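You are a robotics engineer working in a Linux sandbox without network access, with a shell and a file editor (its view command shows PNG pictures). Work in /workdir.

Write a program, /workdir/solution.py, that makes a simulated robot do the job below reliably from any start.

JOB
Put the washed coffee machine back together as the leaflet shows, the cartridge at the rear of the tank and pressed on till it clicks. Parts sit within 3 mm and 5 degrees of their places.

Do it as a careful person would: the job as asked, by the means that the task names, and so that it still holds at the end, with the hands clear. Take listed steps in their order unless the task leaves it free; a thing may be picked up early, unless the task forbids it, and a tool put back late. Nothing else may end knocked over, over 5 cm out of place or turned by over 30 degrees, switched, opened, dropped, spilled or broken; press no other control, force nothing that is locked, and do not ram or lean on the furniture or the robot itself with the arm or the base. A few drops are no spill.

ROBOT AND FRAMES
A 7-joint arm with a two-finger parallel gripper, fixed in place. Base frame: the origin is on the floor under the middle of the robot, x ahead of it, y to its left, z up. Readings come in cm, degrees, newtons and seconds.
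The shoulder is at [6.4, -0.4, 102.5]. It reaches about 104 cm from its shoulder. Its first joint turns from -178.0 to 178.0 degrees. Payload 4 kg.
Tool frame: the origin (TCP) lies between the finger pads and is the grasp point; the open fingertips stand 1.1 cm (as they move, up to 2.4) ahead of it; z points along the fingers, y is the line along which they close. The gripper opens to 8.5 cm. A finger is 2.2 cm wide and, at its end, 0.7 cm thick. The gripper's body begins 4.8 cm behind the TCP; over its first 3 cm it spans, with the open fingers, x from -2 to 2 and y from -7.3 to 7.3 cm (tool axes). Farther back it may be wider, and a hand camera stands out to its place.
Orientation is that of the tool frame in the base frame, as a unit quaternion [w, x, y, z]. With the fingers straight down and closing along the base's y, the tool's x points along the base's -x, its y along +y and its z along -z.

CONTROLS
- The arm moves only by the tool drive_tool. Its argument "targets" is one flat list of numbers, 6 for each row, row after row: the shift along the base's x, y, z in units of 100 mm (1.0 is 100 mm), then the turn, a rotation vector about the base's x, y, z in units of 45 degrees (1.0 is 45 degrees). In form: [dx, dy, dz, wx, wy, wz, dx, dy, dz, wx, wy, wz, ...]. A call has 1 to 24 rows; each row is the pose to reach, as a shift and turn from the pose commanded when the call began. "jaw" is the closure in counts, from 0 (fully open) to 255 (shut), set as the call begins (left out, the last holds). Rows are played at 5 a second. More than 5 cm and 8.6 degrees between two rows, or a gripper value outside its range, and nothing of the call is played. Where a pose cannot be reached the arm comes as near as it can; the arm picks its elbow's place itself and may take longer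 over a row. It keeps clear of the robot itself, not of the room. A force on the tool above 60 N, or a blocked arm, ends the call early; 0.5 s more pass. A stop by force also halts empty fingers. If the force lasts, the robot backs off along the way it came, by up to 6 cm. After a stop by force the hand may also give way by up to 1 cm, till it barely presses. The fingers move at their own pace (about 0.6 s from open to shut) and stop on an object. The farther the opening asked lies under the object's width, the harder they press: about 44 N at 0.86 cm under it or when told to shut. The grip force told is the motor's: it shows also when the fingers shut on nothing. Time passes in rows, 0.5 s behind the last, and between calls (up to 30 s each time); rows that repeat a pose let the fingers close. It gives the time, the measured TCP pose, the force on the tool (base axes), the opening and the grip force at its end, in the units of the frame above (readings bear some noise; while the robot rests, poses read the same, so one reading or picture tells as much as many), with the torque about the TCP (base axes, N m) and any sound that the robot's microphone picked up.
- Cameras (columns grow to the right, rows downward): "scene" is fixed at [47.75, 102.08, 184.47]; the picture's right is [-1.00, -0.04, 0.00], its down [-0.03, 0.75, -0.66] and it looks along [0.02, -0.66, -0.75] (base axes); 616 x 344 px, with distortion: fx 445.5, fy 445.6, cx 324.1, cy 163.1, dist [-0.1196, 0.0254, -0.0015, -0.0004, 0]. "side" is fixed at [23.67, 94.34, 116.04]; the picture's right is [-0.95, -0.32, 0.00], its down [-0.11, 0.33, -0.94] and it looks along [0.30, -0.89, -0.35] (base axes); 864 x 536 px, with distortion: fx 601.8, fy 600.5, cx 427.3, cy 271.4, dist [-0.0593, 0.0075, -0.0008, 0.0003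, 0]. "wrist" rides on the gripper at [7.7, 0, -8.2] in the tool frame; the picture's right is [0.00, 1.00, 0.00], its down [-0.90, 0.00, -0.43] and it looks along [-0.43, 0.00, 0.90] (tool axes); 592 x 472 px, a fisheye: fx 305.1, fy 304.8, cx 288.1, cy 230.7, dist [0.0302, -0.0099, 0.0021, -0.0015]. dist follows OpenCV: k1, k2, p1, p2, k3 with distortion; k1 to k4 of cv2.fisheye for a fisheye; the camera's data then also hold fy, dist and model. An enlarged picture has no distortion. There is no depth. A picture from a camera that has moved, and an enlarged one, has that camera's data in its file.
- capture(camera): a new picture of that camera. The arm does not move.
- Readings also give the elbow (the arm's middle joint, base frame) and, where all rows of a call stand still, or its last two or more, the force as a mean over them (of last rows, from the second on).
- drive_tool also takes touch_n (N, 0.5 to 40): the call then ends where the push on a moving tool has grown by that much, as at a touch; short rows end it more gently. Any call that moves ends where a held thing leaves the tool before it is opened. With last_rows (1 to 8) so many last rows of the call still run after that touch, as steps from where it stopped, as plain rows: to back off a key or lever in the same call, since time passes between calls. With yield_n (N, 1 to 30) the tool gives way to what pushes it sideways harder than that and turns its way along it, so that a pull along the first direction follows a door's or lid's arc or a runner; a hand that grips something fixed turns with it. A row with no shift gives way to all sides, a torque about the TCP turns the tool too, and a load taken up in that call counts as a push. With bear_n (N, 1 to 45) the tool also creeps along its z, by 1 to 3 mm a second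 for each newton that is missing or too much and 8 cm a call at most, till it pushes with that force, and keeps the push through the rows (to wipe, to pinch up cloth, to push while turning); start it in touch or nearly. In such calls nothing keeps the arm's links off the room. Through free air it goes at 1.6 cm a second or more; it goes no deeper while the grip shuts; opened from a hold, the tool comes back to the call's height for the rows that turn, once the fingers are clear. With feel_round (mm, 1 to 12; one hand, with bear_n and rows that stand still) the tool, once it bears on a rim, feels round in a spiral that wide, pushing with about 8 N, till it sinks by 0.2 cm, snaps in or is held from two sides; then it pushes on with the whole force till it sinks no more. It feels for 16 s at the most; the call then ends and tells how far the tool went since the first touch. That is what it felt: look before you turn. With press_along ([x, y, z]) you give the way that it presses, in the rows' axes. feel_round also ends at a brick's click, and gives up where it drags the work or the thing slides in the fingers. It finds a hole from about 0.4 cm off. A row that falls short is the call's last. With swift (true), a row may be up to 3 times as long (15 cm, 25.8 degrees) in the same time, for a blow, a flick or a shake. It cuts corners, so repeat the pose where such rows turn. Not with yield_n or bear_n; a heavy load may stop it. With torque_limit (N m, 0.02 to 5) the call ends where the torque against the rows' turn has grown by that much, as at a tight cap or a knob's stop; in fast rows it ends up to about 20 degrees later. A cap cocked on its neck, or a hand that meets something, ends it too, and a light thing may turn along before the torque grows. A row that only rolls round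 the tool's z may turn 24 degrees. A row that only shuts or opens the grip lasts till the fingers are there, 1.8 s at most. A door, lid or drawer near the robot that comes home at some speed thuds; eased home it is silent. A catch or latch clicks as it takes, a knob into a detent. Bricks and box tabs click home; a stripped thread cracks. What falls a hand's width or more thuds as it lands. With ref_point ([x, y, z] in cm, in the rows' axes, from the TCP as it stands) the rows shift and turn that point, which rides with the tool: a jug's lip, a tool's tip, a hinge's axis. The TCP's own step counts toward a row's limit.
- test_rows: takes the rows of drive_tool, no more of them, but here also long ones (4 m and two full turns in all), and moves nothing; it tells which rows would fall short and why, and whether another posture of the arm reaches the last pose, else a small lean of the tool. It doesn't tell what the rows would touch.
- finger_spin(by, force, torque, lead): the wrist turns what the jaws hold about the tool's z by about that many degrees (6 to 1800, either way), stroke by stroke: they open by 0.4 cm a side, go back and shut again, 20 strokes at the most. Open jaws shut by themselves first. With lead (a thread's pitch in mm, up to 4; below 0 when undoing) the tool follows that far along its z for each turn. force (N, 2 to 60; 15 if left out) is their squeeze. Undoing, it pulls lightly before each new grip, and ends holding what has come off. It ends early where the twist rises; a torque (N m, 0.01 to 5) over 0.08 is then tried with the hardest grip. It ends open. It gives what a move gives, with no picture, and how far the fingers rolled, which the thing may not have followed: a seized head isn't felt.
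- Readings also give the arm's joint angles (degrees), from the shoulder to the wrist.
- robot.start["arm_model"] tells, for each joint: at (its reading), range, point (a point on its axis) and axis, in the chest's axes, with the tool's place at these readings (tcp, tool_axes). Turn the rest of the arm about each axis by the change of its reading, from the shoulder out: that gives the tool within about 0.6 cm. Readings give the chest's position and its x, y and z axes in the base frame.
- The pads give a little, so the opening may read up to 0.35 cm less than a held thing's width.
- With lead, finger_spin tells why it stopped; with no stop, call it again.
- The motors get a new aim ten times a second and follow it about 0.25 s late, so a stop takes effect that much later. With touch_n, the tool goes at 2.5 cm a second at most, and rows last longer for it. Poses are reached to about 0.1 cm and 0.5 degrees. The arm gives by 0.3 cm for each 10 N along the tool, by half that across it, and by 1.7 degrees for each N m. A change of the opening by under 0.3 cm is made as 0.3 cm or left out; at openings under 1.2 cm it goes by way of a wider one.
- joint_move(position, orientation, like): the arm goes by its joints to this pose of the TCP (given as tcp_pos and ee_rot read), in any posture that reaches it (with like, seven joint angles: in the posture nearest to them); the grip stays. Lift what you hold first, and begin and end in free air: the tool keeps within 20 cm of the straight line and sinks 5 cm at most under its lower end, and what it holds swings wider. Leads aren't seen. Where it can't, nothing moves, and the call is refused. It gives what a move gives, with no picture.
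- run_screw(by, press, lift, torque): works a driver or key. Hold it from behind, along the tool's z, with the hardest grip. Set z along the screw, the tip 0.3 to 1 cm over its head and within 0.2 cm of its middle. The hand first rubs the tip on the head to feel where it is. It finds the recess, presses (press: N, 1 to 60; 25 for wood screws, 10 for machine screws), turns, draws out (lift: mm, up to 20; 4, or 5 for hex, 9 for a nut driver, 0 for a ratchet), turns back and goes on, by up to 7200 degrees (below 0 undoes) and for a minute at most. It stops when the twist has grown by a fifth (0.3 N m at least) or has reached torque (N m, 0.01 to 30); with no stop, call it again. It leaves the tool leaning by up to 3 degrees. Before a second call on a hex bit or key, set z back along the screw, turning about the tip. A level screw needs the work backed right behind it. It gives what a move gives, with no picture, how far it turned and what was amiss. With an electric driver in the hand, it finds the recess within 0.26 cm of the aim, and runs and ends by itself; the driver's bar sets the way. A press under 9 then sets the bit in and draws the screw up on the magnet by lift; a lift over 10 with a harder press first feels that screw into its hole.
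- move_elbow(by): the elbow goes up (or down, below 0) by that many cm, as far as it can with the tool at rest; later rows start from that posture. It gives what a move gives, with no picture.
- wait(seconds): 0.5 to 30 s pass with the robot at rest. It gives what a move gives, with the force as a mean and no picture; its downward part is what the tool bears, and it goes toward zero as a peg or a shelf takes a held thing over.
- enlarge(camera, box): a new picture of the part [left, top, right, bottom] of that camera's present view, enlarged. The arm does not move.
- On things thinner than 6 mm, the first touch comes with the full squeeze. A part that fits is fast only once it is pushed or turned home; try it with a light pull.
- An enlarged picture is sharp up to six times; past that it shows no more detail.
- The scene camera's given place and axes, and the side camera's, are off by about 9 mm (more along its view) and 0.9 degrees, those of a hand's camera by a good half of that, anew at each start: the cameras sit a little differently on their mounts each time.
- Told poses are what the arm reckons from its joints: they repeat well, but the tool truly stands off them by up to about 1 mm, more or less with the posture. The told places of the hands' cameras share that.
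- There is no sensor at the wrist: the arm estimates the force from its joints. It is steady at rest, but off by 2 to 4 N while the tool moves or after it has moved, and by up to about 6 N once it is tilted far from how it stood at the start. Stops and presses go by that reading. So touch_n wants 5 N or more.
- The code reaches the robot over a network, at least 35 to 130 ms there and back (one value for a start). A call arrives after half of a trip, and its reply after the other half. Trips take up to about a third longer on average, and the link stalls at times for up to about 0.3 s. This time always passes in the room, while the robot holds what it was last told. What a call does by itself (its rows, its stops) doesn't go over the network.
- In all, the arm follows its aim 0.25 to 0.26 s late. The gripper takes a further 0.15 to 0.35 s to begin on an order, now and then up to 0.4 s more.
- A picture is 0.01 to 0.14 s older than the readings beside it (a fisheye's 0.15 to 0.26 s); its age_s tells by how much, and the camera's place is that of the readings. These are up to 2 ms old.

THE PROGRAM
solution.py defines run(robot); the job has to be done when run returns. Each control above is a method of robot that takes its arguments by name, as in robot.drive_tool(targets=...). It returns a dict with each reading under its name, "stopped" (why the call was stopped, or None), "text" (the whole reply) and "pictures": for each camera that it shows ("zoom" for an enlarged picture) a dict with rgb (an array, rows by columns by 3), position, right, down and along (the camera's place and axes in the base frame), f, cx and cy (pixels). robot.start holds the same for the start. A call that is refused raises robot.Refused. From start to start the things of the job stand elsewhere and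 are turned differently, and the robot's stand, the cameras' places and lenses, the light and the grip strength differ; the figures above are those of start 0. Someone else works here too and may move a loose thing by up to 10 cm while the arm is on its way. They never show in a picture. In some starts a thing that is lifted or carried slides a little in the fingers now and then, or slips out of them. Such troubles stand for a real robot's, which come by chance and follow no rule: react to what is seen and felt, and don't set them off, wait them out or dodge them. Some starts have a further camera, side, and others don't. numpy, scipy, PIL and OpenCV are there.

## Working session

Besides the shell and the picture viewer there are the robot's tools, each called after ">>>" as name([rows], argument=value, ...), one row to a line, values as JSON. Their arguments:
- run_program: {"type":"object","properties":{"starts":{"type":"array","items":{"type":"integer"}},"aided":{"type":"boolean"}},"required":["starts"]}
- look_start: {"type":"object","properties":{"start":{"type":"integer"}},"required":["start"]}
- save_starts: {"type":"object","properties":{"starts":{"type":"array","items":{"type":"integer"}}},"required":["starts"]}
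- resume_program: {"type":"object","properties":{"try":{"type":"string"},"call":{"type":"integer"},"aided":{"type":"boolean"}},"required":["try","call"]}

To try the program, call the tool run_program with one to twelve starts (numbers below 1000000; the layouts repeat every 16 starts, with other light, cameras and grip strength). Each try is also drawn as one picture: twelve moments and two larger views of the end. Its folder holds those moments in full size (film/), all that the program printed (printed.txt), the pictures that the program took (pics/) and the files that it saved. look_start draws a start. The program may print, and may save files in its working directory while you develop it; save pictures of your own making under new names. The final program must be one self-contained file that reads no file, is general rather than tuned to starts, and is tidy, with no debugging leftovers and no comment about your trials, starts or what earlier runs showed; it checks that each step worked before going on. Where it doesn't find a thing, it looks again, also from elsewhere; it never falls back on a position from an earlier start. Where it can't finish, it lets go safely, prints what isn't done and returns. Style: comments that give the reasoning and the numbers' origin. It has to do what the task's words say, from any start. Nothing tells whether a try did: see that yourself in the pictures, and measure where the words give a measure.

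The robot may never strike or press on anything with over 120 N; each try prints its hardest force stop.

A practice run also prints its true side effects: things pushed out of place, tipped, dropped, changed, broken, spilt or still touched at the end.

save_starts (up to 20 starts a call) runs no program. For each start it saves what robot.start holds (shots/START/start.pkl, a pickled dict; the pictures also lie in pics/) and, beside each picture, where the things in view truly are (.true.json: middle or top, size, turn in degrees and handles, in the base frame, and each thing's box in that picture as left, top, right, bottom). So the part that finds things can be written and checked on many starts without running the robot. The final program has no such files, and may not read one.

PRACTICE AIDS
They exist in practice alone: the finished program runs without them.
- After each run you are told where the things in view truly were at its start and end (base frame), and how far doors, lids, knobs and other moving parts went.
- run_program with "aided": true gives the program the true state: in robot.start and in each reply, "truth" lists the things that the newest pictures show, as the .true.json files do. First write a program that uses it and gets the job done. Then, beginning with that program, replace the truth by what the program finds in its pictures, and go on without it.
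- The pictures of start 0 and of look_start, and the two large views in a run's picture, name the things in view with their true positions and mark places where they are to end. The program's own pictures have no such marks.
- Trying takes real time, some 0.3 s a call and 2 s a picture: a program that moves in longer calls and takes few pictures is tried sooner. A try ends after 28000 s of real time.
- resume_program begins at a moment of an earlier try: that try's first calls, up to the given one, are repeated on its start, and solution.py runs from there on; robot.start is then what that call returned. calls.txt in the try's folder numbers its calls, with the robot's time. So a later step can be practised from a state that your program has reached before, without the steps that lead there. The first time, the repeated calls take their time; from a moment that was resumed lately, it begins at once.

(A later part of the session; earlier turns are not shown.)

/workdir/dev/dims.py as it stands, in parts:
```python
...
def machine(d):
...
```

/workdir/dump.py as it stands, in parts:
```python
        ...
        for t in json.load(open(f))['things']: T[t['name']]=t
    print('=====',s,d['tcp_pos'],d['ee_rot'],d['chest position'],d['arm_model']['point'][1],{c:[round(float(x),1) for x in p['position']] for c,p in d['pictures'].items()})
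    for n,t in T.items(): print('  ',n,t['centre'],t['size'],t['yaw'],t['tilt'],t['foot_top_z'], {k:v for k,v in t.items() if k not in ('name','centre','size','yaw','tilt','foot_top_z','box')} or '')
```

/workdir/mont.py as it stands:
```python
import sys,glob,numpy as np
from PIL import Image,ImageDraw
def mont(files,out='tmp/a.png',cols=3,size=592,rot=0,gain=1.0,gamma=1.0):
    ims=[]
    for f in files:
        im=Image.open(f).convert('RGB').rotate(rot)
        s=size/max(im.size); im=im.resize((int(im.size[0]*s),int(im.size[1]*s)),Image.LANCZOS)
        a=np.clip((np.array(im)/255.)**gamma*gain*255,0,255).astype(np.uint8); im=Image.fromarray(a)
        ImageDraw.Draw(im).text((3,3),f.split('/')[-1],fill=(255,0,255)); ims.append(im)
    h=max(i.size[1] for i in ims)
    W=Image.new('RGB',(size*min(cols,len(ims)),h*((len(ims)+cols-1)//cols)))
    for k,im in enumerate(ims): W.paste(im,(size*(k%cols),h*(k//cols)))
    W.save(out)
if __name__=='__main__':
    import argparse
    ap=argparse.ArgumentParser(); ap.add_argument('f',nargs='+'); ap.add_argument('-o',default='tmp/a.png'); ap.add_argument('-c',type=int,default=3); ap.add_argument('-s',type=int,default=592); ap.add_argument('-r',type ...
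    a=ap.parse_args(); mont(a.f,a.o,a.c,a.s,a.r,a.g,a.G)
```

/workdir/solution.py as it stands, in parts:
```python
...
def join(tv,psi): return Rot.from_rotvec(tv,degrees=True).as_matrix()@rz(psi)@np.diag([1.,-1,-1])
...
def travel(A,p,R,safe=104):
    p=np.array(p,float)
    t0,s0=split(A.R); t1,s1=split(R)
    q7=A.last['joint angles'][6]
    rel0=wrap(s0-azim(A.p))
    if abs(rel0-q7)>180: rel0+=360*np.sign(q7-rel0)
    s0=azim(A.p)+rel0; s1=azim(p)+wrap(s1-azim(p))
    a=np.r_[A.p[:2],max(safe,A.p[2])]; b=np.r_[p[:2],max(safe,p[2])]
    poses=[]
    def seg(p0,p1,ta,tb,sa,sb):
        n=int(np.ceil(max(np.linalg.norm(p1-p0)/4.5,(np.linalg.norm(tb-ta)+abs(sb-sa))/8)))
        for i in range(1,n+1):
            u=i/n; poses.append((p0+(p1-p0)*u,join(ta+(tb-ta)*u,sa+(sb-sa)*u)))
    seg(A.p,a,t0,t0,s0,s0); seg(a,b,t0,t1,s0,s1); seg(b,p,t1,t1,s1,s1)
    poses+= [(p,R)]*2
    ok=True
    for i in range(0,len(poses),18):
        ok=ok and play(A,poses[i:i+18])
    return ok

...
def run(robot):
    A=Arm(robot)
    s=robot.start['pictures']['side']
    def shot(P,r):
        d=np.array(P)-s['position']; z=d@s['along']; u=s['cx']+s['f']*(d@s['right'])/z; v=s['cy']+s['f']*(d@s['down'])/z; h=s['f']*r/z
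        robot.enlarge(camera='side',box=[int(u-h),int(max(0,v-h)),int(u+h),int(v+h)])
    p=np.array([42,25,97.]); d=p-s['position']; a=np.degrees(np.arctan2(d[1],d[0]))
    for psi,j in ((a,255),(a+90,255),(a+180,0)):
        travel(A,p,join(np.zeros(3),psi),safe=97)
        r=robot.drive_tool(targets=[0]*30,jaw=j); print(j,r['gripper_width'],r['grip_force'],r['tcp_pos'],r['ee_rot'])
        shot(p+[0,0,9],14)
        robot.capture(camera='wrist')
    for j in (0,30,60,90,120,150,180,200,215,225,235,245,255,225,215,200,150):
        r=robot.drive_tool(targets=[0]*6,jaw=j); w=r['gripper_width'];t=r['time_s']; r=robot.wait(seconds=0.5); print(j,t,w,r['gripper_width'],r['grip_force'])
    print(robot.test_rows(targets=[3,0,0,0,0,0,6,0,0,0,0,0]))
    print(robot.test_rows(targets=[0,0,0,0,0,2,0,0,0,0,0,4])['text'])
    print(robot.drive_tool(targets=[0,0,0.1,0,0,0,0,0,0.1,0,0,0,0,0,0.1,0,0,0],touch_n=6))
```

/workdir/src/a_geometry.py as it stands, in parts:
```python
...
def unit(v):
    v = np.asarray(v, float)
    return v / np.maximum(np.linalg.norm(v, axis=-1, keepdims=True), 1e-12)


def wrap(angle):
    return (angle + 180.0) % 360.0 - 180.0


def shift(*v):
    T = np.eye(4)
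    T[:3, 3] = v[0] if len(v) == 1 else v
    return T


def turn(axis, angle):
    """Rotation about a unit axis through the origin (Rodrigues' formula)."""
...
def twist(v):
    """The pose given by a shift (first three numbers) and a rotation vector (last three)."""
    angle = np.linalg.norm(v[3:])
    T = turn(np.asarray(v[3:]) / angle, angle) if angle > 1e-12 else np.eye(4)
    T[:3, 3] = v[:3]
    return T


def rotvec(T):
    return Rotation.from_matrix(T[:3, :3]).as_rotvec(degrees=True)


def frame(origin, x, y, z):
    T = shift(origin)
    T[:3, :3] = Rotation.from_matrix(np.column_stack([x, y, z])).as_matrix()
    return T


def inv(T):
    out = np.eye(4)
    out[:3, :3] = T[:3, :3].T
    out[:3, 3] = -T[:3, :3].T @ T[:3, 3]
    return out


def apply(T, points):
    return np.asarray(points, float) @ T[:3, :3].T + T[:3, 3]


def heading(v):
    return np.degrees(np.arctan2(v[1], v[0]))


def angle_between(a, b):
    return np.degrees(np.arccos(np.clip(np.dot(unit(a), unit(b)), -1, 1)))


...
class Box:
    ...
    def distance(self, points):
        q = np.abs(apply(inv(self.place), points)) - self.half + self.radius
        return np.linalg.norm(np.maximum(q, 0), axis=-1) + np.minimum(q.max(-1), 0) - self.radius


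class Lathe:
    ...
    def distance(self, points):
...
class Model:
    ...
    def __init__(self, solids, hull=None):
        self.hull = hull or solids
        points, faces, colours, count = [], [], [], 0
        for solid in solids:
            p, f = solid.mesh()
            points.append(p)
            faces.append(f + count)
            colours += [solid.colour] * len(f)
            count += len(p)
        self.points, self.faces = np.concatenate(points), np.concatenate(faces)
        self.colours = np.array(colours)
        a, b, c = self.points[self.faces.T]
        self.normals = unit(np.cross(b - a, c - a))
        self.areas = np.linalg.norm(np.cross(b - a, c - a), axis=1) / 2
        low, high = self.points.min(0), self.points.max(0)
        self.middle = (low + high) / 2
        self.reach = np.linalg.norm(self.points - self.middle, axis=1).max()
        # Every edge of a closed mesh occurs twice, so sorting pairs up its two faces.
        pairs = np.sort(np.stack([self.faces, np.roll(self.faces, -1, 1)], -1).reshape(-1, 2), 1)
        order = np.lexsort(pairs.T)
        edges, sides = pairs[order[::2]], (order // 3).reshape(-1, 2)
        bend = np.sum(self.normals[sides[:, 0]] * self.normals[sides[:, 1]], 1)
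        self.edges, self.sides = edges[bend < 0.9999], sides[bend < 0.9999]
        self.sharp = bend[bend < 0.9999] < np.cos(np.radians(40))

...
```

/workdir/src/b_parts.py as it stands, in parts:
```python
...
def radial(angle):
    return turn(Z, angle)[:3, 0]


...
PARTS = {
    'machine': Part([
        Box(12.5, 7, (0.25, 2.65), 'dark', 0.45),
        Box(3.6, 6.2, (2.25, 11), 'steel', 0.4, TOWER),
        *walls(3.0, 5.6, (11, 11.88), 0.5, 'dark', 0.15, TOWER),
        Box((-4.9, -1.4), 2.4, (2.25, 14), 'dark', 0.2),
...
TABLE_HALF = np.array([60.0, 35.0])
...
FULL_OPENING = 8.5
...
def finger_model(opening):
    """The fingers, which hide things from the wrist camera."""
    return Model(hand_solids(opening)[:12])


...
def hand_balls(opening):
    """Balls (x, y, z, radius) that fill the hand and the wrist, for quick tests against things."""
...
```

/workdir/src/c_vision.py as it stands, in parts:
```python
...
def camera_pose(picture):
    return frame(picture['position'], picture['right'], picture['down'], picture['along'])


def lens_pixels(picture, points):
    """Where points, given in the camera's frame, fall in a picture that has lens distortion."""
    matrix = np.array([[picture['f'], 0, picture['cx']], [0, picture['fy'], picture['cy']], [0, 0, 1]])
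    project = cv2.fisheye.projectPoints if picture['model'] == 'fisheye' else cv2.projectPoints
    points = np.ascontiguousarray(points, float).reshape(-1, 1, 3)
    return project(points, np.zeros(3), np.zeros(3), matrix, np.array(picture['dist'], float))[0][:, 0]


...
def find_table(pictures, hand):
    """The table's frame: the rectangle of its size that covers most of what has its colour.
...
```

```bash
cd /workdir && cat > src/d_arm.py <<'EOF'
from c_vision import *


# ----------------------------------------------------------------------------------------
# The arm.
# ----------------------------------------------------------------------------------------
class Trouble(Exception):
    """A step didn't go as it should; the message says what was seen or felt."""


# Shoulder to elbow, elbow to wrist and wrist to TCP, from the robot's arm model.
UPPER_ARM, FOREARM, HAND = 42.08, 31.43, 30.95
# The wrist is kept 0.9 cm short of the stretched arm and 3 cm short of the folded one.
FARTHEST, NEAREST = 72.6, 27.5
# A row may take 5 cm and 8.6 degrees; a call 24 rows.
ROW_CM, ROW_DEGREES, ROWS = 4.0, 7.2, 24
FINGERS_DOWN = turn(X, 180)


def as_numbers(pose):
    """A tool pose as position, lean (a level rotation vector) and heading. Unlike rotations,
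    these tell one turn of the wrist from the next, and they keep the hand upright in between."""
    lean = unit(np.cross(-Z, pose[:3, 2])) * angle_between(-Z, pose[:3, 2])
    upright = twist(np.r_[0, 0, 0, -lean]) @ pose
    return np.r_[pose[:3, 3], lean[:2], heading(upright[:3, 0])]


def as_pose(numbers):
    return twist(np.r_[numbers[:5], 0]) @ turn(Z, numbers[5]) @ FINGERS_DOWN


def steps(stops, pace=ROW_CM):
    """Rows along the straight lines between stops (as numbers). Each line starts and ends with
    a half step, so that corners aren't cut and a held part isn't jerked."""
    poses = []
    for a, b in zip(stops, stops[1:]):
        d = b - a
        length = max(np.linalg.norm(d[:3]) / pace, (np.linalg.norm(d[3:5]) + abs(d[5])) / ROW_DEGREES)
        count = int(np.ceil(length - 1e-6))
        poses += [as_pose(a + d * u) for u in np.r_[(np.arange(count) + 0.5) / max(count, 1), 1]]
    return np.array(poses)


class Arm:
    """Moves the robot and keeps its latest readings."""

    def __init__(self, robot):
        self.robot = robot
        start = robot.start
        model = start['arm_model']
        self.shoulder = np.add(start['chest position'], [*model['point'][0][:2], model['point'][1][2]])
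        self.sounds = ''
        self.note(start)

    def note(self, reply):
        w, x, y, z = reply['ee_rot']
        self.pose = frame(reply['tcp_pos'], *Rotation.from_quat([x, y, z, w]).as_matrix().T)
        self.opening = float(np.clip(reply['gripper_width'], 0, FULL_OPENING))
        self.force = np.array(reply.get('mean force', reply['contact_force']), float)
        self.wrist_turn = reply['joint angles'][6]
        self.stopped = reply['stopped']
        self.sounds += ' '.join(str(value) for key, value in reply.items() if 'sound' in key)

    # ------------------------------------------------------------------ reach
    def posture(self, poses):
        """For the arm with its elbow up: the elbow, the wrist, and the last three joints' angles."""
        x, z = poses[..., :3, 0], poses[..., :3, 2]
        wrist = poses[..., :3, 3] - HAND * z - self.shoulder
        span = np.linalg.norm(wrist, axis=-1, keepdims=True)
        out = wrist / span
        side = unit(np.cross(Z, out))
        ahead = (UPPER_ARM ** 2 - FOREARM ** 2 + span ** 2) / (2 * span)
        elbow = ahead * out + np.sqrt(np.maximum(UPPER_ARM ** 2 - ahead ** 2, 0)) * np.cross(out, side)
        fore = unit(wrist - elbow)
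        hinge = unit(np.cross(fore, z))

        def angle(a, b, c):
            return np.degrees(np.arctan2(np.sum(a * b, -1), np.sum(a * c, -1)))

        return (elbow + self.shoulder, wrist + self.shoulder, angle(hinge, np.cross(fore, side), side),
                angle(z, np.cross(hinge, fore), fore), angle(x, hinge, np.cross(z, hinge)))

    def strain(self, poses):
        """What each tool pose costs the arm: 0 if it is easy, infinite if it is out of reach. The
        limits leave room, as the arm moves its elbow and that changes the wrist's angles."""
        _, wrist, roll, bend, spin = self.posture(poses)
        span = np.linalg.norm(wrist - self.shoulder, axis=-1)
        radius = np.linalg.norm(poses[..., :2, 3] - self.shoulder[:2], axis=-1)
        cost = 0
        for value, easy, limit in ((span, 67, FARTHEST), (span, 34, NEAREST), (bend, 100, 114), (bend, 30, 10),
                                   (np.abs(roll), 50, 115), (np.abs(spin), 100, 155), (radius, 28, 20)):
            share = np.maximum((value - easy) / (limit - easy), 0)
            cost = cost + np.where(share > 1, np.inf, 1.5 * share ** 2)
        return cost

    def within_reach(self, numbers):
        """The pose moved level, towards the shoulder or away from it, as far as the wrist needs."""
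        wrist = apply(as_pose(numbers), (0, 0, -HAND)) - self.shoulder
        nearest, farthest = np.sqrt(np.maximum(np.array([NEAREST + 3, FARTHEST - 0.5]) ** 2 - wrist[2] ** 2, 0))
        radius = np.linalg.norm(wrist[:2])
        return numbers + np.r_[wrist[:2] * (np.clip(radius, nearest, farthest) / radius - 1), 0, 0, 0, 0]

    def numbers(self, pose=None):
        """A pose (else the present one) as numbers, its heading in the turn that the wrist has there."""
        spin = self.wrist_turn if pose is None else self.posture(pose)[4]
        numbers = as_numbers(self.pose if pose is None else pose)
        rough = heading(numbers[:3] - HAND * as_pose(numbers)[:3, 2] - self.shoulder) + spin
        numbers[5] = rough + wrap(numbers[5] - rough)
        return numbers

    # ------------------------------------------------------------------ moves
    def play(self, poses, **options):
        """Drives through the poses; tells whether it got to the last. Each call's rows count from
        the measured pose, which takes out what the arm sags under a load."""
        poses = list(poses)
        while poses:
            rows = np.array([np.r_[pose[:3, 3] - self.pose[:3, 3], rotvec(pose @ inv(self.pose))]
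                             for pose in poses[:ROWS]])
            # Far round, rotation vectors lie farther apart than the turns they stand for.
            too_far = np.linalg.norm(np.diff(rows[:, 3:], axis=0), axis=1) > 8.3
            count = 1 + np.argmax(too_far) if too_far.any() else len(rows)
            targets = (rows[:count] / np.repeat([10, 45], 3)).ravel().tolist()
            self.note(self.robot.drive_tool(targets=targets, **options))
            miss = inv(poses[count - 1]) @ self.pose
            if self.stopped or np.linalg.norm(miss[:3, 3]) > 0.8 or np.linalg.norm(rotvec(miss)) > 1.3:
                return False
            poses = poses[count:]
        return True

    def glide(self, pose, pace=2.0, **options):
        """Goes straight to a pose nearby and comes to rest there."""
        a, b = as_numbers(self.pose), as_numbers(pose)
        b[5] = a[5] + wrap(b[5] - a[5])
        return self.play([*steps([a, b], pace), pose], **options)

    def open_to(self, opening):
        """Sets the fingers and stands still till they are there (1.4 s, with their delay)."""
        jaw = int(round(255 * np.clip(1 - opening / FULL_OPENING, 0, 1)))
        self.note(self.robot.drive_tool(targets=[0.0] * 6 * 4, jaw=jaw))
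EOF
cat >> src/c_vision.py <<'EOF'


class Camera:
    """The wrist camera. `mount` is how it truly sits against its told pose; see `fit`."""

    def __init__(self, robot, tool):
        self.robot, self.lens = robot, robot.start['pictures']['wrist']
        self.on_tool = inv(tool) @ camera_pose(self.lens)
        self.mount = np.eye(4)

    def view(self, tool, opening, middle, radius):
        """An enlarged picture of the ball round `middle`, as far as the camera sees it."""
        local = apply(inv(tool @ self.on_tool), middle)
        size = np.array(self.lens['rgb'].shape[1::-1])
        half = np.clip(self.lens['f'] * np.arctan2(radius, np.linalg.norm(local)), 45, size[1] / 2 - 1)
        centre = np.clip(lens_pixels(self.lens, local)[0], half, size - half)
        box = [int(v) for v in (*(centre - half), *(centre + half))]
        picture = self.robot.enlarge(camera='wrist', box=box)['pictures']['zoom']
        return View(picture, self, tool, opening)


class View:
    """A picture without distortion, with the pose and opening that the hand had."""

    def __init__(self, picture, camera, tool, opening):
        self.rgb, self.camera, self.tool = picture['rgb'], camera, tool
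        self.told, self.f = camera_pose(picture), picture['f']
        self.centre = np.array([picture['cx'], picture['cy']])
        self.size = np.array(self.rgb.shape[1::-1])
        self.fingers = finger_model(round(opening, 1))

    @property
    def pose(self):
        return self.told @ self.camera.mount
EOF
cat > src/e_plan.py <<'EOF'
from d_arm import *


# ----------------------------------------------------------------------------------------
# Where things are, and ways between them.
# ----------------------------------------------------------------------------------------
def placed(poses, balls):
    """Balls given in a frame, for each of that frame's poses."""
    centres = balls[..., :3] @ np.swapaxes(poses[..., :3, :3], -1, -2) + poses[..., None, :3, 3]
    return np.concatenate([centres, np.broadcast_to(balls[..., 3:], (*centres.shape[:-1], 1))], -1)


def gaps_to(model, pose, balls, most):
    """How far each ball (a flat list) is from a thing; no more is told than `most`."""
    gaps = np.full(len(balls), float(most))
    local = apply(inv(pose), balls[:, :3])
    outside = np.abs(local - model.middle) - model.half
    near = np.maximum(np.maximum(outside[:, 0], outside[:, 1]), outside[:, 2]) - balls[:, 3] < most
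    gaps[near] = np.minimum(model.distance(local[near]) - balls[near, 3], most)
    return gaps


class Scene:
    """The table and the poses of the things on it. A part in the hand is not among them."""

    def __init__(self, table):
        self.table, self.poses = table, {}

    @property
    def height(self):
        return self.table[2, 3]

    def clearance(self, balls, without=(), most=3.0):
        """The least gap of each set of balls to the table, the room and the things. Walls and a
        counter stand just past the table's ends and back."""
        flat = balls.reshape(-1, 4)
        if not len(flat):
            return np.zeros(balls.shape[:-2])
        x, y, z = apply(inv(self.table), flat[:, :3]).T
        gaps = np.minimum(np.minimum(TABLE_HALF[0] + 3 - np.abs(x), TABLE_HALF[1] - y), z) - flat[:, 3]
        low, high = (flat[:, :3] - flat[:, 3:]).min(0), (flat[:, :3] + flat[:, 3:]).max(0)
        for name, pose in self.poses.items():
            model = PARTS[name].model
            middle = apply(pose, model.middle)
            if name not in without and np.linalg.norm(middle - np.clip(middle, low, high)) < model.reach + most:
                gaps = np.minimum(gaps, gaps_to(model, pose, flat, most))
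        return np.minimum(gaps.reshape(balls.shape[:-1]).min(-1), most)


def arm_balls(arm, poses, balls):
    """The hand's balls at each pose, and the forearm's, which may pass low over the machine."""
    elbow, wrist = arm.posture(poses)[:2]
    forearm = wrist[..., None, :] + np.array([[0.2], [0.4], [0.6]]) * (elbow - wrist)[..., None, :]
    forearm = np.concatenate([forearm, np.full((*forearm.shape[:-1], 1), 5.0)], -1)
    return np.concatenate([placed(poses, balls), forearm], -2)


def route(arm, scene, goal, balls):
    """The lowest way to a pose that keeps 2.5 cm from everything, or as near to that as its ends
    allow. Over a distance it passes 14 cm above the table, higher than any loose thing, as
    those may have been moved since they were seen."""
    a, b = arm.numbers(), arm.numbers(goal)
    hangs = max(numbers[2] - np.min(placed(as_pose(numbers), balls) @ [0, 0, 1, -1]) for numbers in (a, b))
    ways = [[a, b]] if np.linalg.norm((b - a)[:2]) < 6 else []
    for height in scene.height + hangs + np.array([14, 19, 24, 29, 34]):
        over = [arm.within_reach(np.r_[n[:2], max(n[2], height), n[3:]]) for n in (a, b)]
        ways.append([a, over[0], arm.within_reach((over[0] + over[1]) / 2), over[1], b])
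    best = (-np.inf, None)
    for stops in ways:
        poses = np.concatenate([[arm.pose], steps(stops, 2.0)])
        gaps = scene.clearance(arm_balls(arm, poses, balls))
        gone = np.linalg.norm(poses[:, None, :3, 3] - poses[[0, -1], :3, 3], axis=-1)
        spare = np.min(gaps - np.minimum(2.5, np.min(gaps[[0, -1]] + 0.1 * gone, 1)))
        _, wrist, _, bend, _ = arm.posture(poses[1:])
        reached = np.linalg.norm(wrist - arm.shoulder, axis=1).max() < FARTHEST + 0.4 and bend.max() < 116
        if reached and gaps.min() > min(0.3, gaps[0], gaps[-1]) - 0.1 and spare > best[0]:
            best = (spare, stops)
        if best[0] > -0.15:
            break
    if best[1] is None:
        raise Trouble('there is no free way for the arm')
    return steps(best[1])


@functools.lru_cache(maxsize=None)
def sight_frames():
    """Frames whose z looks down at the origin, up to 50 degrees off the vertical, rolled all round."""
    return np.array([turn(radial(side), slant) @ turn(Z, roll) @ FINGERS_DOWN
                     for slant in range(0, 51, 10) for side in range(0, 360 if slant else 1, 30)
                     for roll in range(0, 360, 20)])


def viewpoints(arm, scene, camera, target, distance, balls):
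    """Tool poses that put the target 10 degrees above the middle of the wrist picture, clear of
    the fingers, with their costs and their lines of sight."""
    sights = sight_frames()
    poses = shift(target) @ sights @ shift(0, 0, -distance) @ turn(X, -10) @ inv(camera.on_tool)
    cost = arm.strain(poses) + np.abs(arm.posture(poses)[4]) / 200
    fit_for_it = np.isfinite(cost)
    poses, cost, sights = poses[fit_for_it], cost[fit_for_it], sights[fit_for_it]
    clear = scene.clearance(arm_balls(arm, poses, balls), most=4) >= 4
    return poses[clear], cost[clear], sights[clear, :3, 2]
EOF
python3 - <<'EOF'
s=open('/workdir/src/a_geometry.py').read()
s=s.replace("        self.middle = (low + high) / 2\n","        self.middle, self.half = (low + high) / 2, (high - low) / 2\n")
open('/workdir/src/a_geometry.py','w').write(s)
EOF
cat > build.py <<'EOF'
"""python3 build.py [extra files]: joins src/[a-f]_*.py (and dev extras) into solution.py"""
import sys,glob,re
files=sorted(glob.glob('/workdir/src/[a-z]_*.py'))+sys.argv[1:]
out=[]
for f in files:
    s=open(f).read()
    s=re.sub(r'^from [a-z]_\w+ import \*\n+','',s,flags=re.M)
    out.append(s.strip('\n')+'\n')
open('/workdir/solution.py','w').write('\n\n'.join(out))
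compile(open('/workdir/solution.py').read(),'solution.py','exec')
print(sum(o.count('\n') for o in out),'lines')
EOF
cat > dev/x_survey.py <<'EOF'
import pickle
def run(robot):
    arm = Arm(robot); camera = Camera(robot, arm.pose)
    pics = robot.start['pictures']
    scene = Scene(find_table([pics['scene'], pics['wrist']], arm.pose[:3, 3]))
    balls = hand_balls(8.5); views = []
    xs = [-42, -14, 14, 42]
    if apply(inv(scene.table), arm.pose[:3, 3])[0] > 0: xs = xs[::-1]
    def shot(local, dist, rad, w):
        target = apply(scene.table, local)
        poses, cost, sight = viewpoints(arm, scene, camera, target, dist, balls)
        cost = cost + np.degrees(np.arccos(np.clip(sight @ unit(scene.table[:3, :3] @ w), -1, 1))) / 12 + np.degrees(np.arccos(np.clip(poses[:, :3, 1] @ -scene.table[:3, 0] * -1, -1, 1))) / 60
        cost[poses[:, 2, 3] < scene.height + 32] += 100
        goal = poses[cost.argmin()]
        ok = arm.play([*route(arm, scene, goal, balls), goal, goal])
        r = robot.test_rows(targets=[0.] * 6)
        print(local, ok, np.round(arm.pose[:3, 3], 1), round(cost.min(), 2), np.round(arm.posture(arm.pose)[2:]), arm.wrist_turn, np.round(sight[cost.argmin()], 2))
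        v = camera.view(arm.pose, arm.opening, target, rad)
        views.append(dict(rgb=v.rgb, told=v.told, f=v.f, centre=v.centre, tool=v.tool, opening=arm.opening))
    for x in xs: shot((x, -9, 0), 52, 36, (0, 0, -1))
    shot((10, 12, 8), 60, 60, (0, .6, -.8))
    pickle.dump(dict(views=views, table=scene.table, on_tool=camera.on_tool), open('survey.pkl', 'wb'))
EOF
python3 build.py dev/x_survey.py
```

```text
819 lines
```

>>> run_program(starts=[0,3])

```text
start 0: the program ran to its end; ended at 22 s after 16 calls; force stops 0; side effects: none; picture: runs/009_start0/film.png
truly, at the start (base frame, cm): coffee machine middle [64.1, 0.5, 82.5], turned -98.0 degrees; water tank middle [76.9, 21.0, 79.0], turned -115.0 degrees; riser pipe middle [48.5, 34.5, 80.2], turned -90.0 degrees; tank lid middle [66.4, 38.0, 75.2], turned -22.0 degrees; coffee jug middle [72.1, -21.6, 78.0], turned -87.0 degrees; jug lid middle [70.1, -44.0, 75.1], turned -160.0 degrees; mixing tube middle [48.5, 27.5, 78.6], turned -90.0 degrees; basket bracket middle [44.3, -12.1, 75.4], turned 141.0 degrees; filter basket middle [46.5, -34.7, 77.0], turned 117.0 degrees; mesh filter middle [60.3, -22.6, 76.3], turned 79.0 degrees; basket lid middle [59.0, -33.5, 75.8], turned -90.0 degrees; outlet arm middle [48.2, 7.6, 75.2], turned 88.0 degrees; coffee scoop middle [53.7, 46.4, 74.9], turned -43.0 degrees; filter cartridge middle [57.3, 23.6, 75.3], turned 75.0 degrees; drying block middle [48.5, 27.5, 75.6], turned -90.0 degrees
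truly, at the end (base frame, cm): coffee machine middle [64.1, 0.5, 82.5], turned -98.0 degrees; water tank middle [76.9, 21.0, 79.0], turned -115.0 degrees; riser pipe middle [48.5, 34.5, 80.2], turned -90.0 degrees; tank lid middle [66.4, 38.0, 75.2], turned -22.0 degrees; coffee jug middle [72.1, -21.6, 78.0], turned -87.0 degrees; jug lid middle [70.1, -44.0, 75.1], turned -160.0 degrees; mixing tube middle [48.5, 27.5, 78.6], turned -90.0 degrees; basket bracket middle [44.3, -12.1, 75.4], turned 141.0 degrees; filter basket middle [46.5, -34.7, 77.0], turned 117.0 degrees; mesh filter middle [60.3, -22.6, 76.3], turned 79.0 degrees; basket lid middle [59.0, -33.5, 75.8], turned -90.0 degrees; outlet arm middle [48.2, 7.6, 75.2], turned 88.0 degrees; coffee scoop middle [53.7, 46.4, 74.9], turned -43.0 degrees; filter cartridge middle [57.3, 23.6, 75.3], turned 75.0 degrees
truly, parts that move: microwave start button slides from 0 (shut) to 2 (open) mm: -0 at the start, -0 to -0 on the way, -0 at the end
(-42, -9, 0) True [ 57.8  37.2 116. ] 1.18 [-2. 94. -6.] 0.6 [-0. -0. -1.]
(-14, -9, 0) True [ 56.2  11.  116.2] 0.21 [-1. 80. -3.] 6.6 [-0. -0. -1.]
(14, -9, 0) True [ 55.3 -15.1 116.2] 0.18 [ 2. 81.  8.] 21.0 [-0.  0. -1.]
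(42, -9, 0) True [ 54.3 -35.8 115.2] 1.18 [-1. 78. 27.] 42.3 [-0.   -0.17 -0.98]
(10, 12, 8) True [ 45.4 -11.9 117.1] 0.71 [49. 36. 56.] 24.6 [ 0.64 -0.   -0.77]

start 3: the program ran to its end; ended at 21 s after 16 calls; force stops 0; side effects: none; picture: runs/009_start3/film.png
truly, at the start (base frame, cm): coffee machine middle [69.2, 29.6, 82.5], turned -41.0 degrees; water tank middle [58.2, 47.9, 79.0], turned -60.0 degrees; riser pipe middle [29.5, 34.4, 80.2], turned -49.0 degrees; tank lid middle [47.3, 55.0, 75.2], turned -109.0 degrees; coffee jug middle [86.3, 11.6, 78.0], turned -52.0 degrees; jug lid middle [98.2, 5.9, 75.1], turned 136.0 degrees; mixing tube middle [34.2, 29.2, 78.6], turned -49.0 degrees; basket bracket middle [60.1, 4.7, 75.4], turned -45.0 degrees; filter basket middle [71.7, -7.2, 77.0], turned -40.0 degrees; mesh filter middle [67.1, 11.3, 76.3], turned -46.0 degrees; basket lid middle [88.8, -10.7, 75.8], turned -68.0 degrees; outlet arm middle [52.6, 21.8, 75.2], turned -41.0 degrees; coffee scoop middle [47.2, 11.9, 74.9], turned -31.0 degrees; filter cartridge middle [46.2, 39.3, 75.3], turned 59.0 degrees; drying block middle [34.2, 29.2, 75.6], turned -49.0 degrees
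truly, at the end (base frame, cm): coffee machine middle [69.2, 29.6, 82.5], turned -41.0 degrees; water tank middle [58.2, 47.9, 79.0], turned -60.0 degrees; riser pipe middle [29.5, 34.4, 80.2], turned -49.0 degrees; tank lid middle [47.3, 55.0, 75.2], turned -109.0 degrees; coffee jug middle [86.3, 11.6, 78.0], turned -52.0 degrees; jug lid middle [98.2, 5.9, 75.1], turned 136.0 degrees; mixing tube middle [34.2, 29.2, 78.6], turned -49.0 degrees; basket bracket middle [60.1, 4.7, 75.4], turned -45.0 degrees; filter basket middle [71.7, -7.2, 77.0], turned -40.0 degrees; mesh filter middle [67.1, 11.3, 76.3], turned -46.0 degrees; basket lid middle [88.8, -10.7, 75.8], turned -68.0 degrees; outlet arm middle [52.6, 21.8, 75.2], turned -41.0 degrees; coffee scoop middle [47.2, 11.9, 74.9], turned -31.0 degrees; filter cartridge middle [46.2, 39.3, 75.3], turned 59.0 degrees
truly, parts that move: microwave start button slides from 0 (shut) to 2 (open) mm: -0 at the start, -0 to -0 on the way, -0 at the end
(-42, -9, 0) True [ 33.5  52.6 116.1] 0.17 [ -4.  87. -13.] -17.3 [-0. -0. -1.]
(-14, -9, 0) True [ 53.   32.4 116.1] 0.19 [ 5. 85. 17.] 13.7 [-0. -0. -1.]
(14, -9, 0) True [ 65.   17.4 115. ] 1.17 [-4. 74. 12.] 11.0 [ 0.15 -0.09 -0.98]
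(42, -9, 0) True [ 76.6  -6.3 112. ] 2.21 [16. 59. 46.] 42.8 [ 0.34 -0.   -0.94]
(10, 12, 8) True [ 62.6  19.  122.8] 1.21 [18. 49. 25.] 21.4 [ 0.43  0.25 -0.87]
```

```bash
cd /workdir && ls runs/009_start0 && python3 mont.py runs/009_start0/pics/*zoom.png runs/009_start3/pics/*zoom.png -c 5 -s 380 -r 0 -o tmp/a.png
```

```text
calls.txt
film
film.png
pics
printed.txt
solution.py
survey.pkl
```

View /workdir/tmp/a.png

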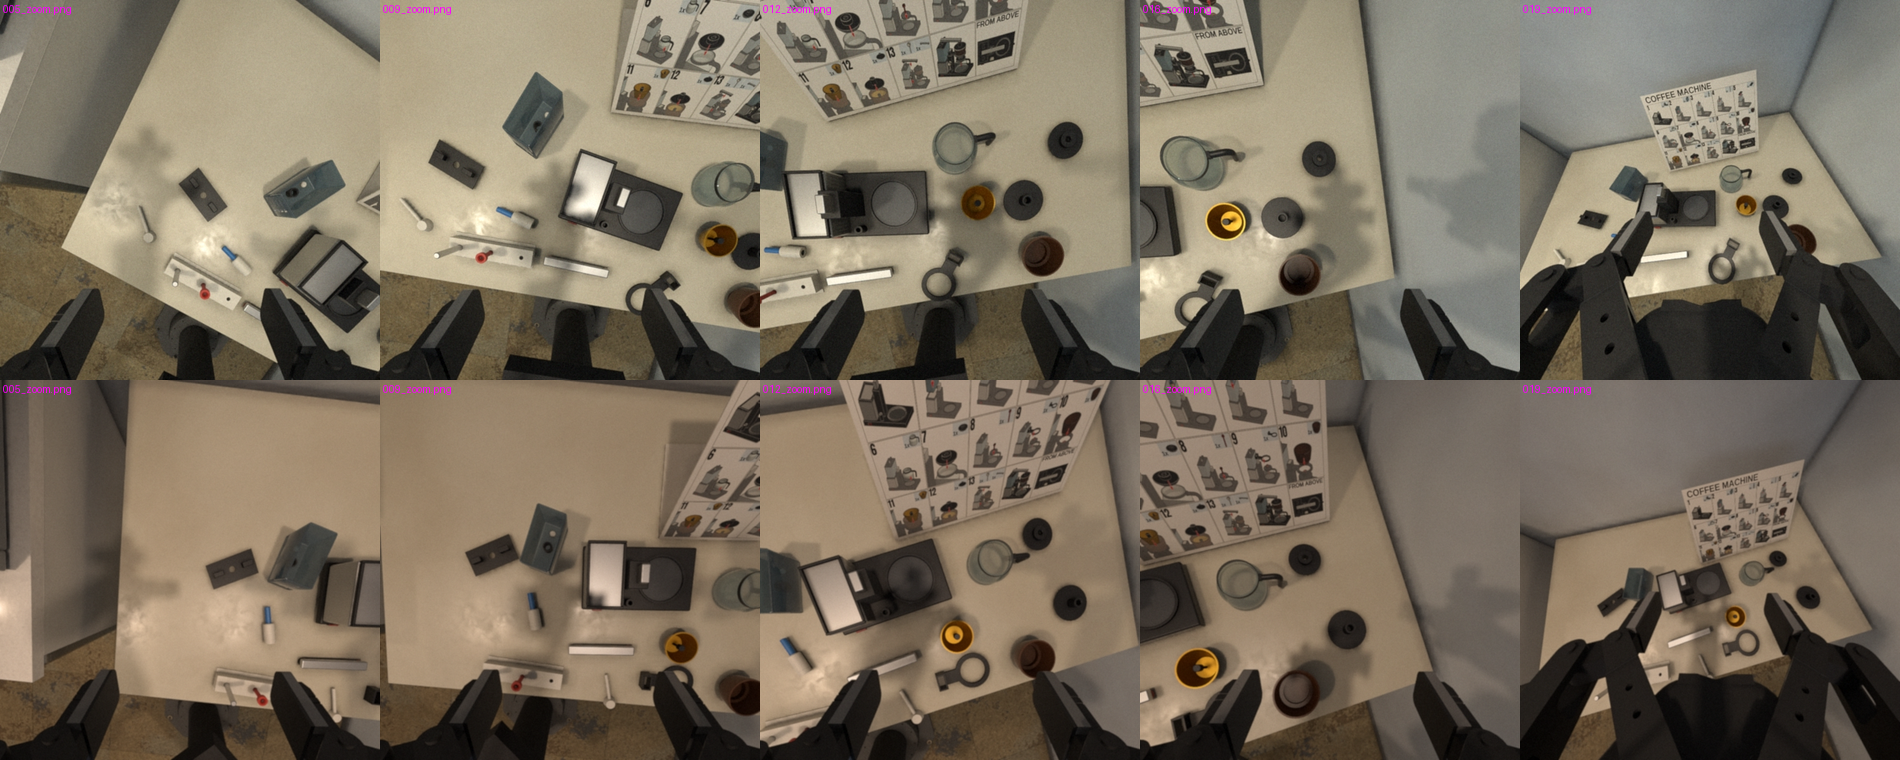

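```bash
cd /workdir && python3 - <<'EOF'
s=open('src/e_plan.py').read()
s=s.replace("put the target 10 degrees above","put the target 14 degrees above").replace("turn(X, -10)","turn(X, -14)")
open('src/e_plan.py','w').write(s)
s=open('src/a_geometry.py').read()
s=s.replace("    return np.degrees(np.arccos(np.clip(np.dot(unit(a), unit(b)), -1, 1)))","    return np.degrees(np.arccos(np.clip(np.sum(unit(a) * unit(b), -1), -1, 1)))")
open('src/a_geometry.py','w').write(s)
EOF
cat > dev/truthpose.py <<'EOF'
TRUTH_NAMES = {'coffee machine': 'machine', 'water tank': 'tank', 'riser pipe': 'pipe', 'tank lid': 'tank lid', 'coffee jug': 'jug', 'jug lid': 'jug lid',
  'mixing tube': 'tube', 'basket bracket': 'bracket', 'filter basket': 'basket', 'mesh filter': 'mesh', 'basket lid': 'basket lid', 'outlet arm': 'outlet arm',
  'coffee scoop': 'scoop', 'filter cartridge': 'cartridge', 'drying block': 'block', 'leaflet': 'leaflet'}
def truth_poses(things):
    out = {}
    for t in things:
        n = TRUTH_NAMES.get(t['name'])
        if n is None: continue
        R = turn(Z, t['yaw'])
        if n == 'cartridge': R = R @ turn(Y, t['tilt'])
        if n == 'scoop': R = R @ turn(X, t['tilt'])
        out[n] = shift(t['centre']) @ R @ shift(-PARTS[n].model.middle)
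    if 'block' not in out and 'tube' in out: out['block'] = out['tube'] @ shift(0, 0, -.4)
    return out
EOF
cat > dev/x_survey.py <<'EOF'
import pickle
class Spy:
    def __init__(s, r): s.r = r; s.start = r.start; s.things = {t['name']: t for t in r.start.get('truth', [])}; s.Refused = r.Refused
    def __getattr__(s, k):
        f = getattr(s.r, k)
        def g(**kw):
            rep = f(**kw)
            for t in rep.get('truth', []) or []: s.things[t['name']] = t
            return rep
        return g
def run(robot):
    robot = Spy(robot)
    arm = Arm(robot); camera = Camera(robot, arm.pose)
    pics = robot.start['pictures']
    scene = Scene(find_table([pics['scene'], pics['wrist']], arm.pose[:3, 3]))
    balls = hand_balls(8.5); views = []
    xs = [-44, -22, 0, 22, 44]
    if apply(inv(scene.table), arm.pose[:3, 3])[0] > 0: xs = xs[::-1]
    def take(kind, goal, target, rad):
        try: ok = arm.play([*route(arm, scene, goal, balls), goal, goal])
        except Trouble as e: print(kind, e); return
        if not ok: print(kind, 'short', np.round(goal[:3, 3], 1), np.round(arm.pose[:3, 3], 1), np.round(arm.posture(goal)[2:]), arm.stopped)
        v = camera.view(arm.pose, arm.opening, target, rad)
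        views.append(dict(kind=kind, rgb=v.rgb, told=v.told, f=v.f, centre=v.centre, tool=v.tool, opening=arm.opening, q7=(arm.wrist_turn, arm.posture(arm.pose)[2:])))
    def shot(kind, local, dist, rad, w):
        target = apply(scene.table, local)
        poses, cost, sight = viewpoints(arm, scene, camera, target, dist, balls)
        cost = cost + angle_between(sight, scene.table[:3, :3] @ w) / 12 + angle_between(poses[:, :3, 1], scene.table[:3, 0]) / 40
        cost[poses[:, 2, 3] < scene.height + 32] += 100
        take(kind, poses[cost.argmin()], target, rad)
    for x in xs: shot('survey', (x, -9, 0), 54, 28, (0, 0, -1))
    shot('wide', (5, 15, 8), 62, 45, (0, .6, -.8))
    scene.poses = truth_poses(robot.things.values())
    if 'leaflet' not in scene.poses: scene.poses['leaflet'] = scene.table @ shift(22, 20, 0)
    target = apply(scene.poses['machine'], (0, 0, 8))
    poses, cost, sight = viewpoints(arm, scene, camera, target, 36, balls)
    new = np.full((2, len(poses)), 1.0); cost = cost + angle_between(sight, -Z) / 40
    for k in range(5):
        i = np.argmin(cost - 2.5 * new.sum(0))
        take('calib', poses[i], target, 17)
        new = np.minimum(new, [angle_between(sight, sight[i]) / 40, angle_between(poses[:, :3, 1], poses[i, :3, 1]) / 70])
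    names = sorted([n for n in scene.poses if n not in ('machine', 'leaflet')], key=lambda n: heading(scene.poses[n][:3, 3]))
    for n in names:
        m = PARTS[n].model; target = apply(scene.poses[n], m.middle)
        poses, cost, sight = viewpoints(arm, scene, camera, target, 17 + 1.2 * m.reach, balls)
        if not len(poses): print('no view', n); continue
        take(n, poses[np.argmin(cost + angle_between(sight, -Z) / 25)], target, m.reach + 2)
    pickle.dump(dict(views=views, table=scene.table, on_tool=camera.on_tool, truth=truth_poses(robot.things.values())), open('survey.pkl', 'wb'))
EOF
python3 build.py dev/truthpose.py dev/x_survey.py
```

```text
859 lines
```

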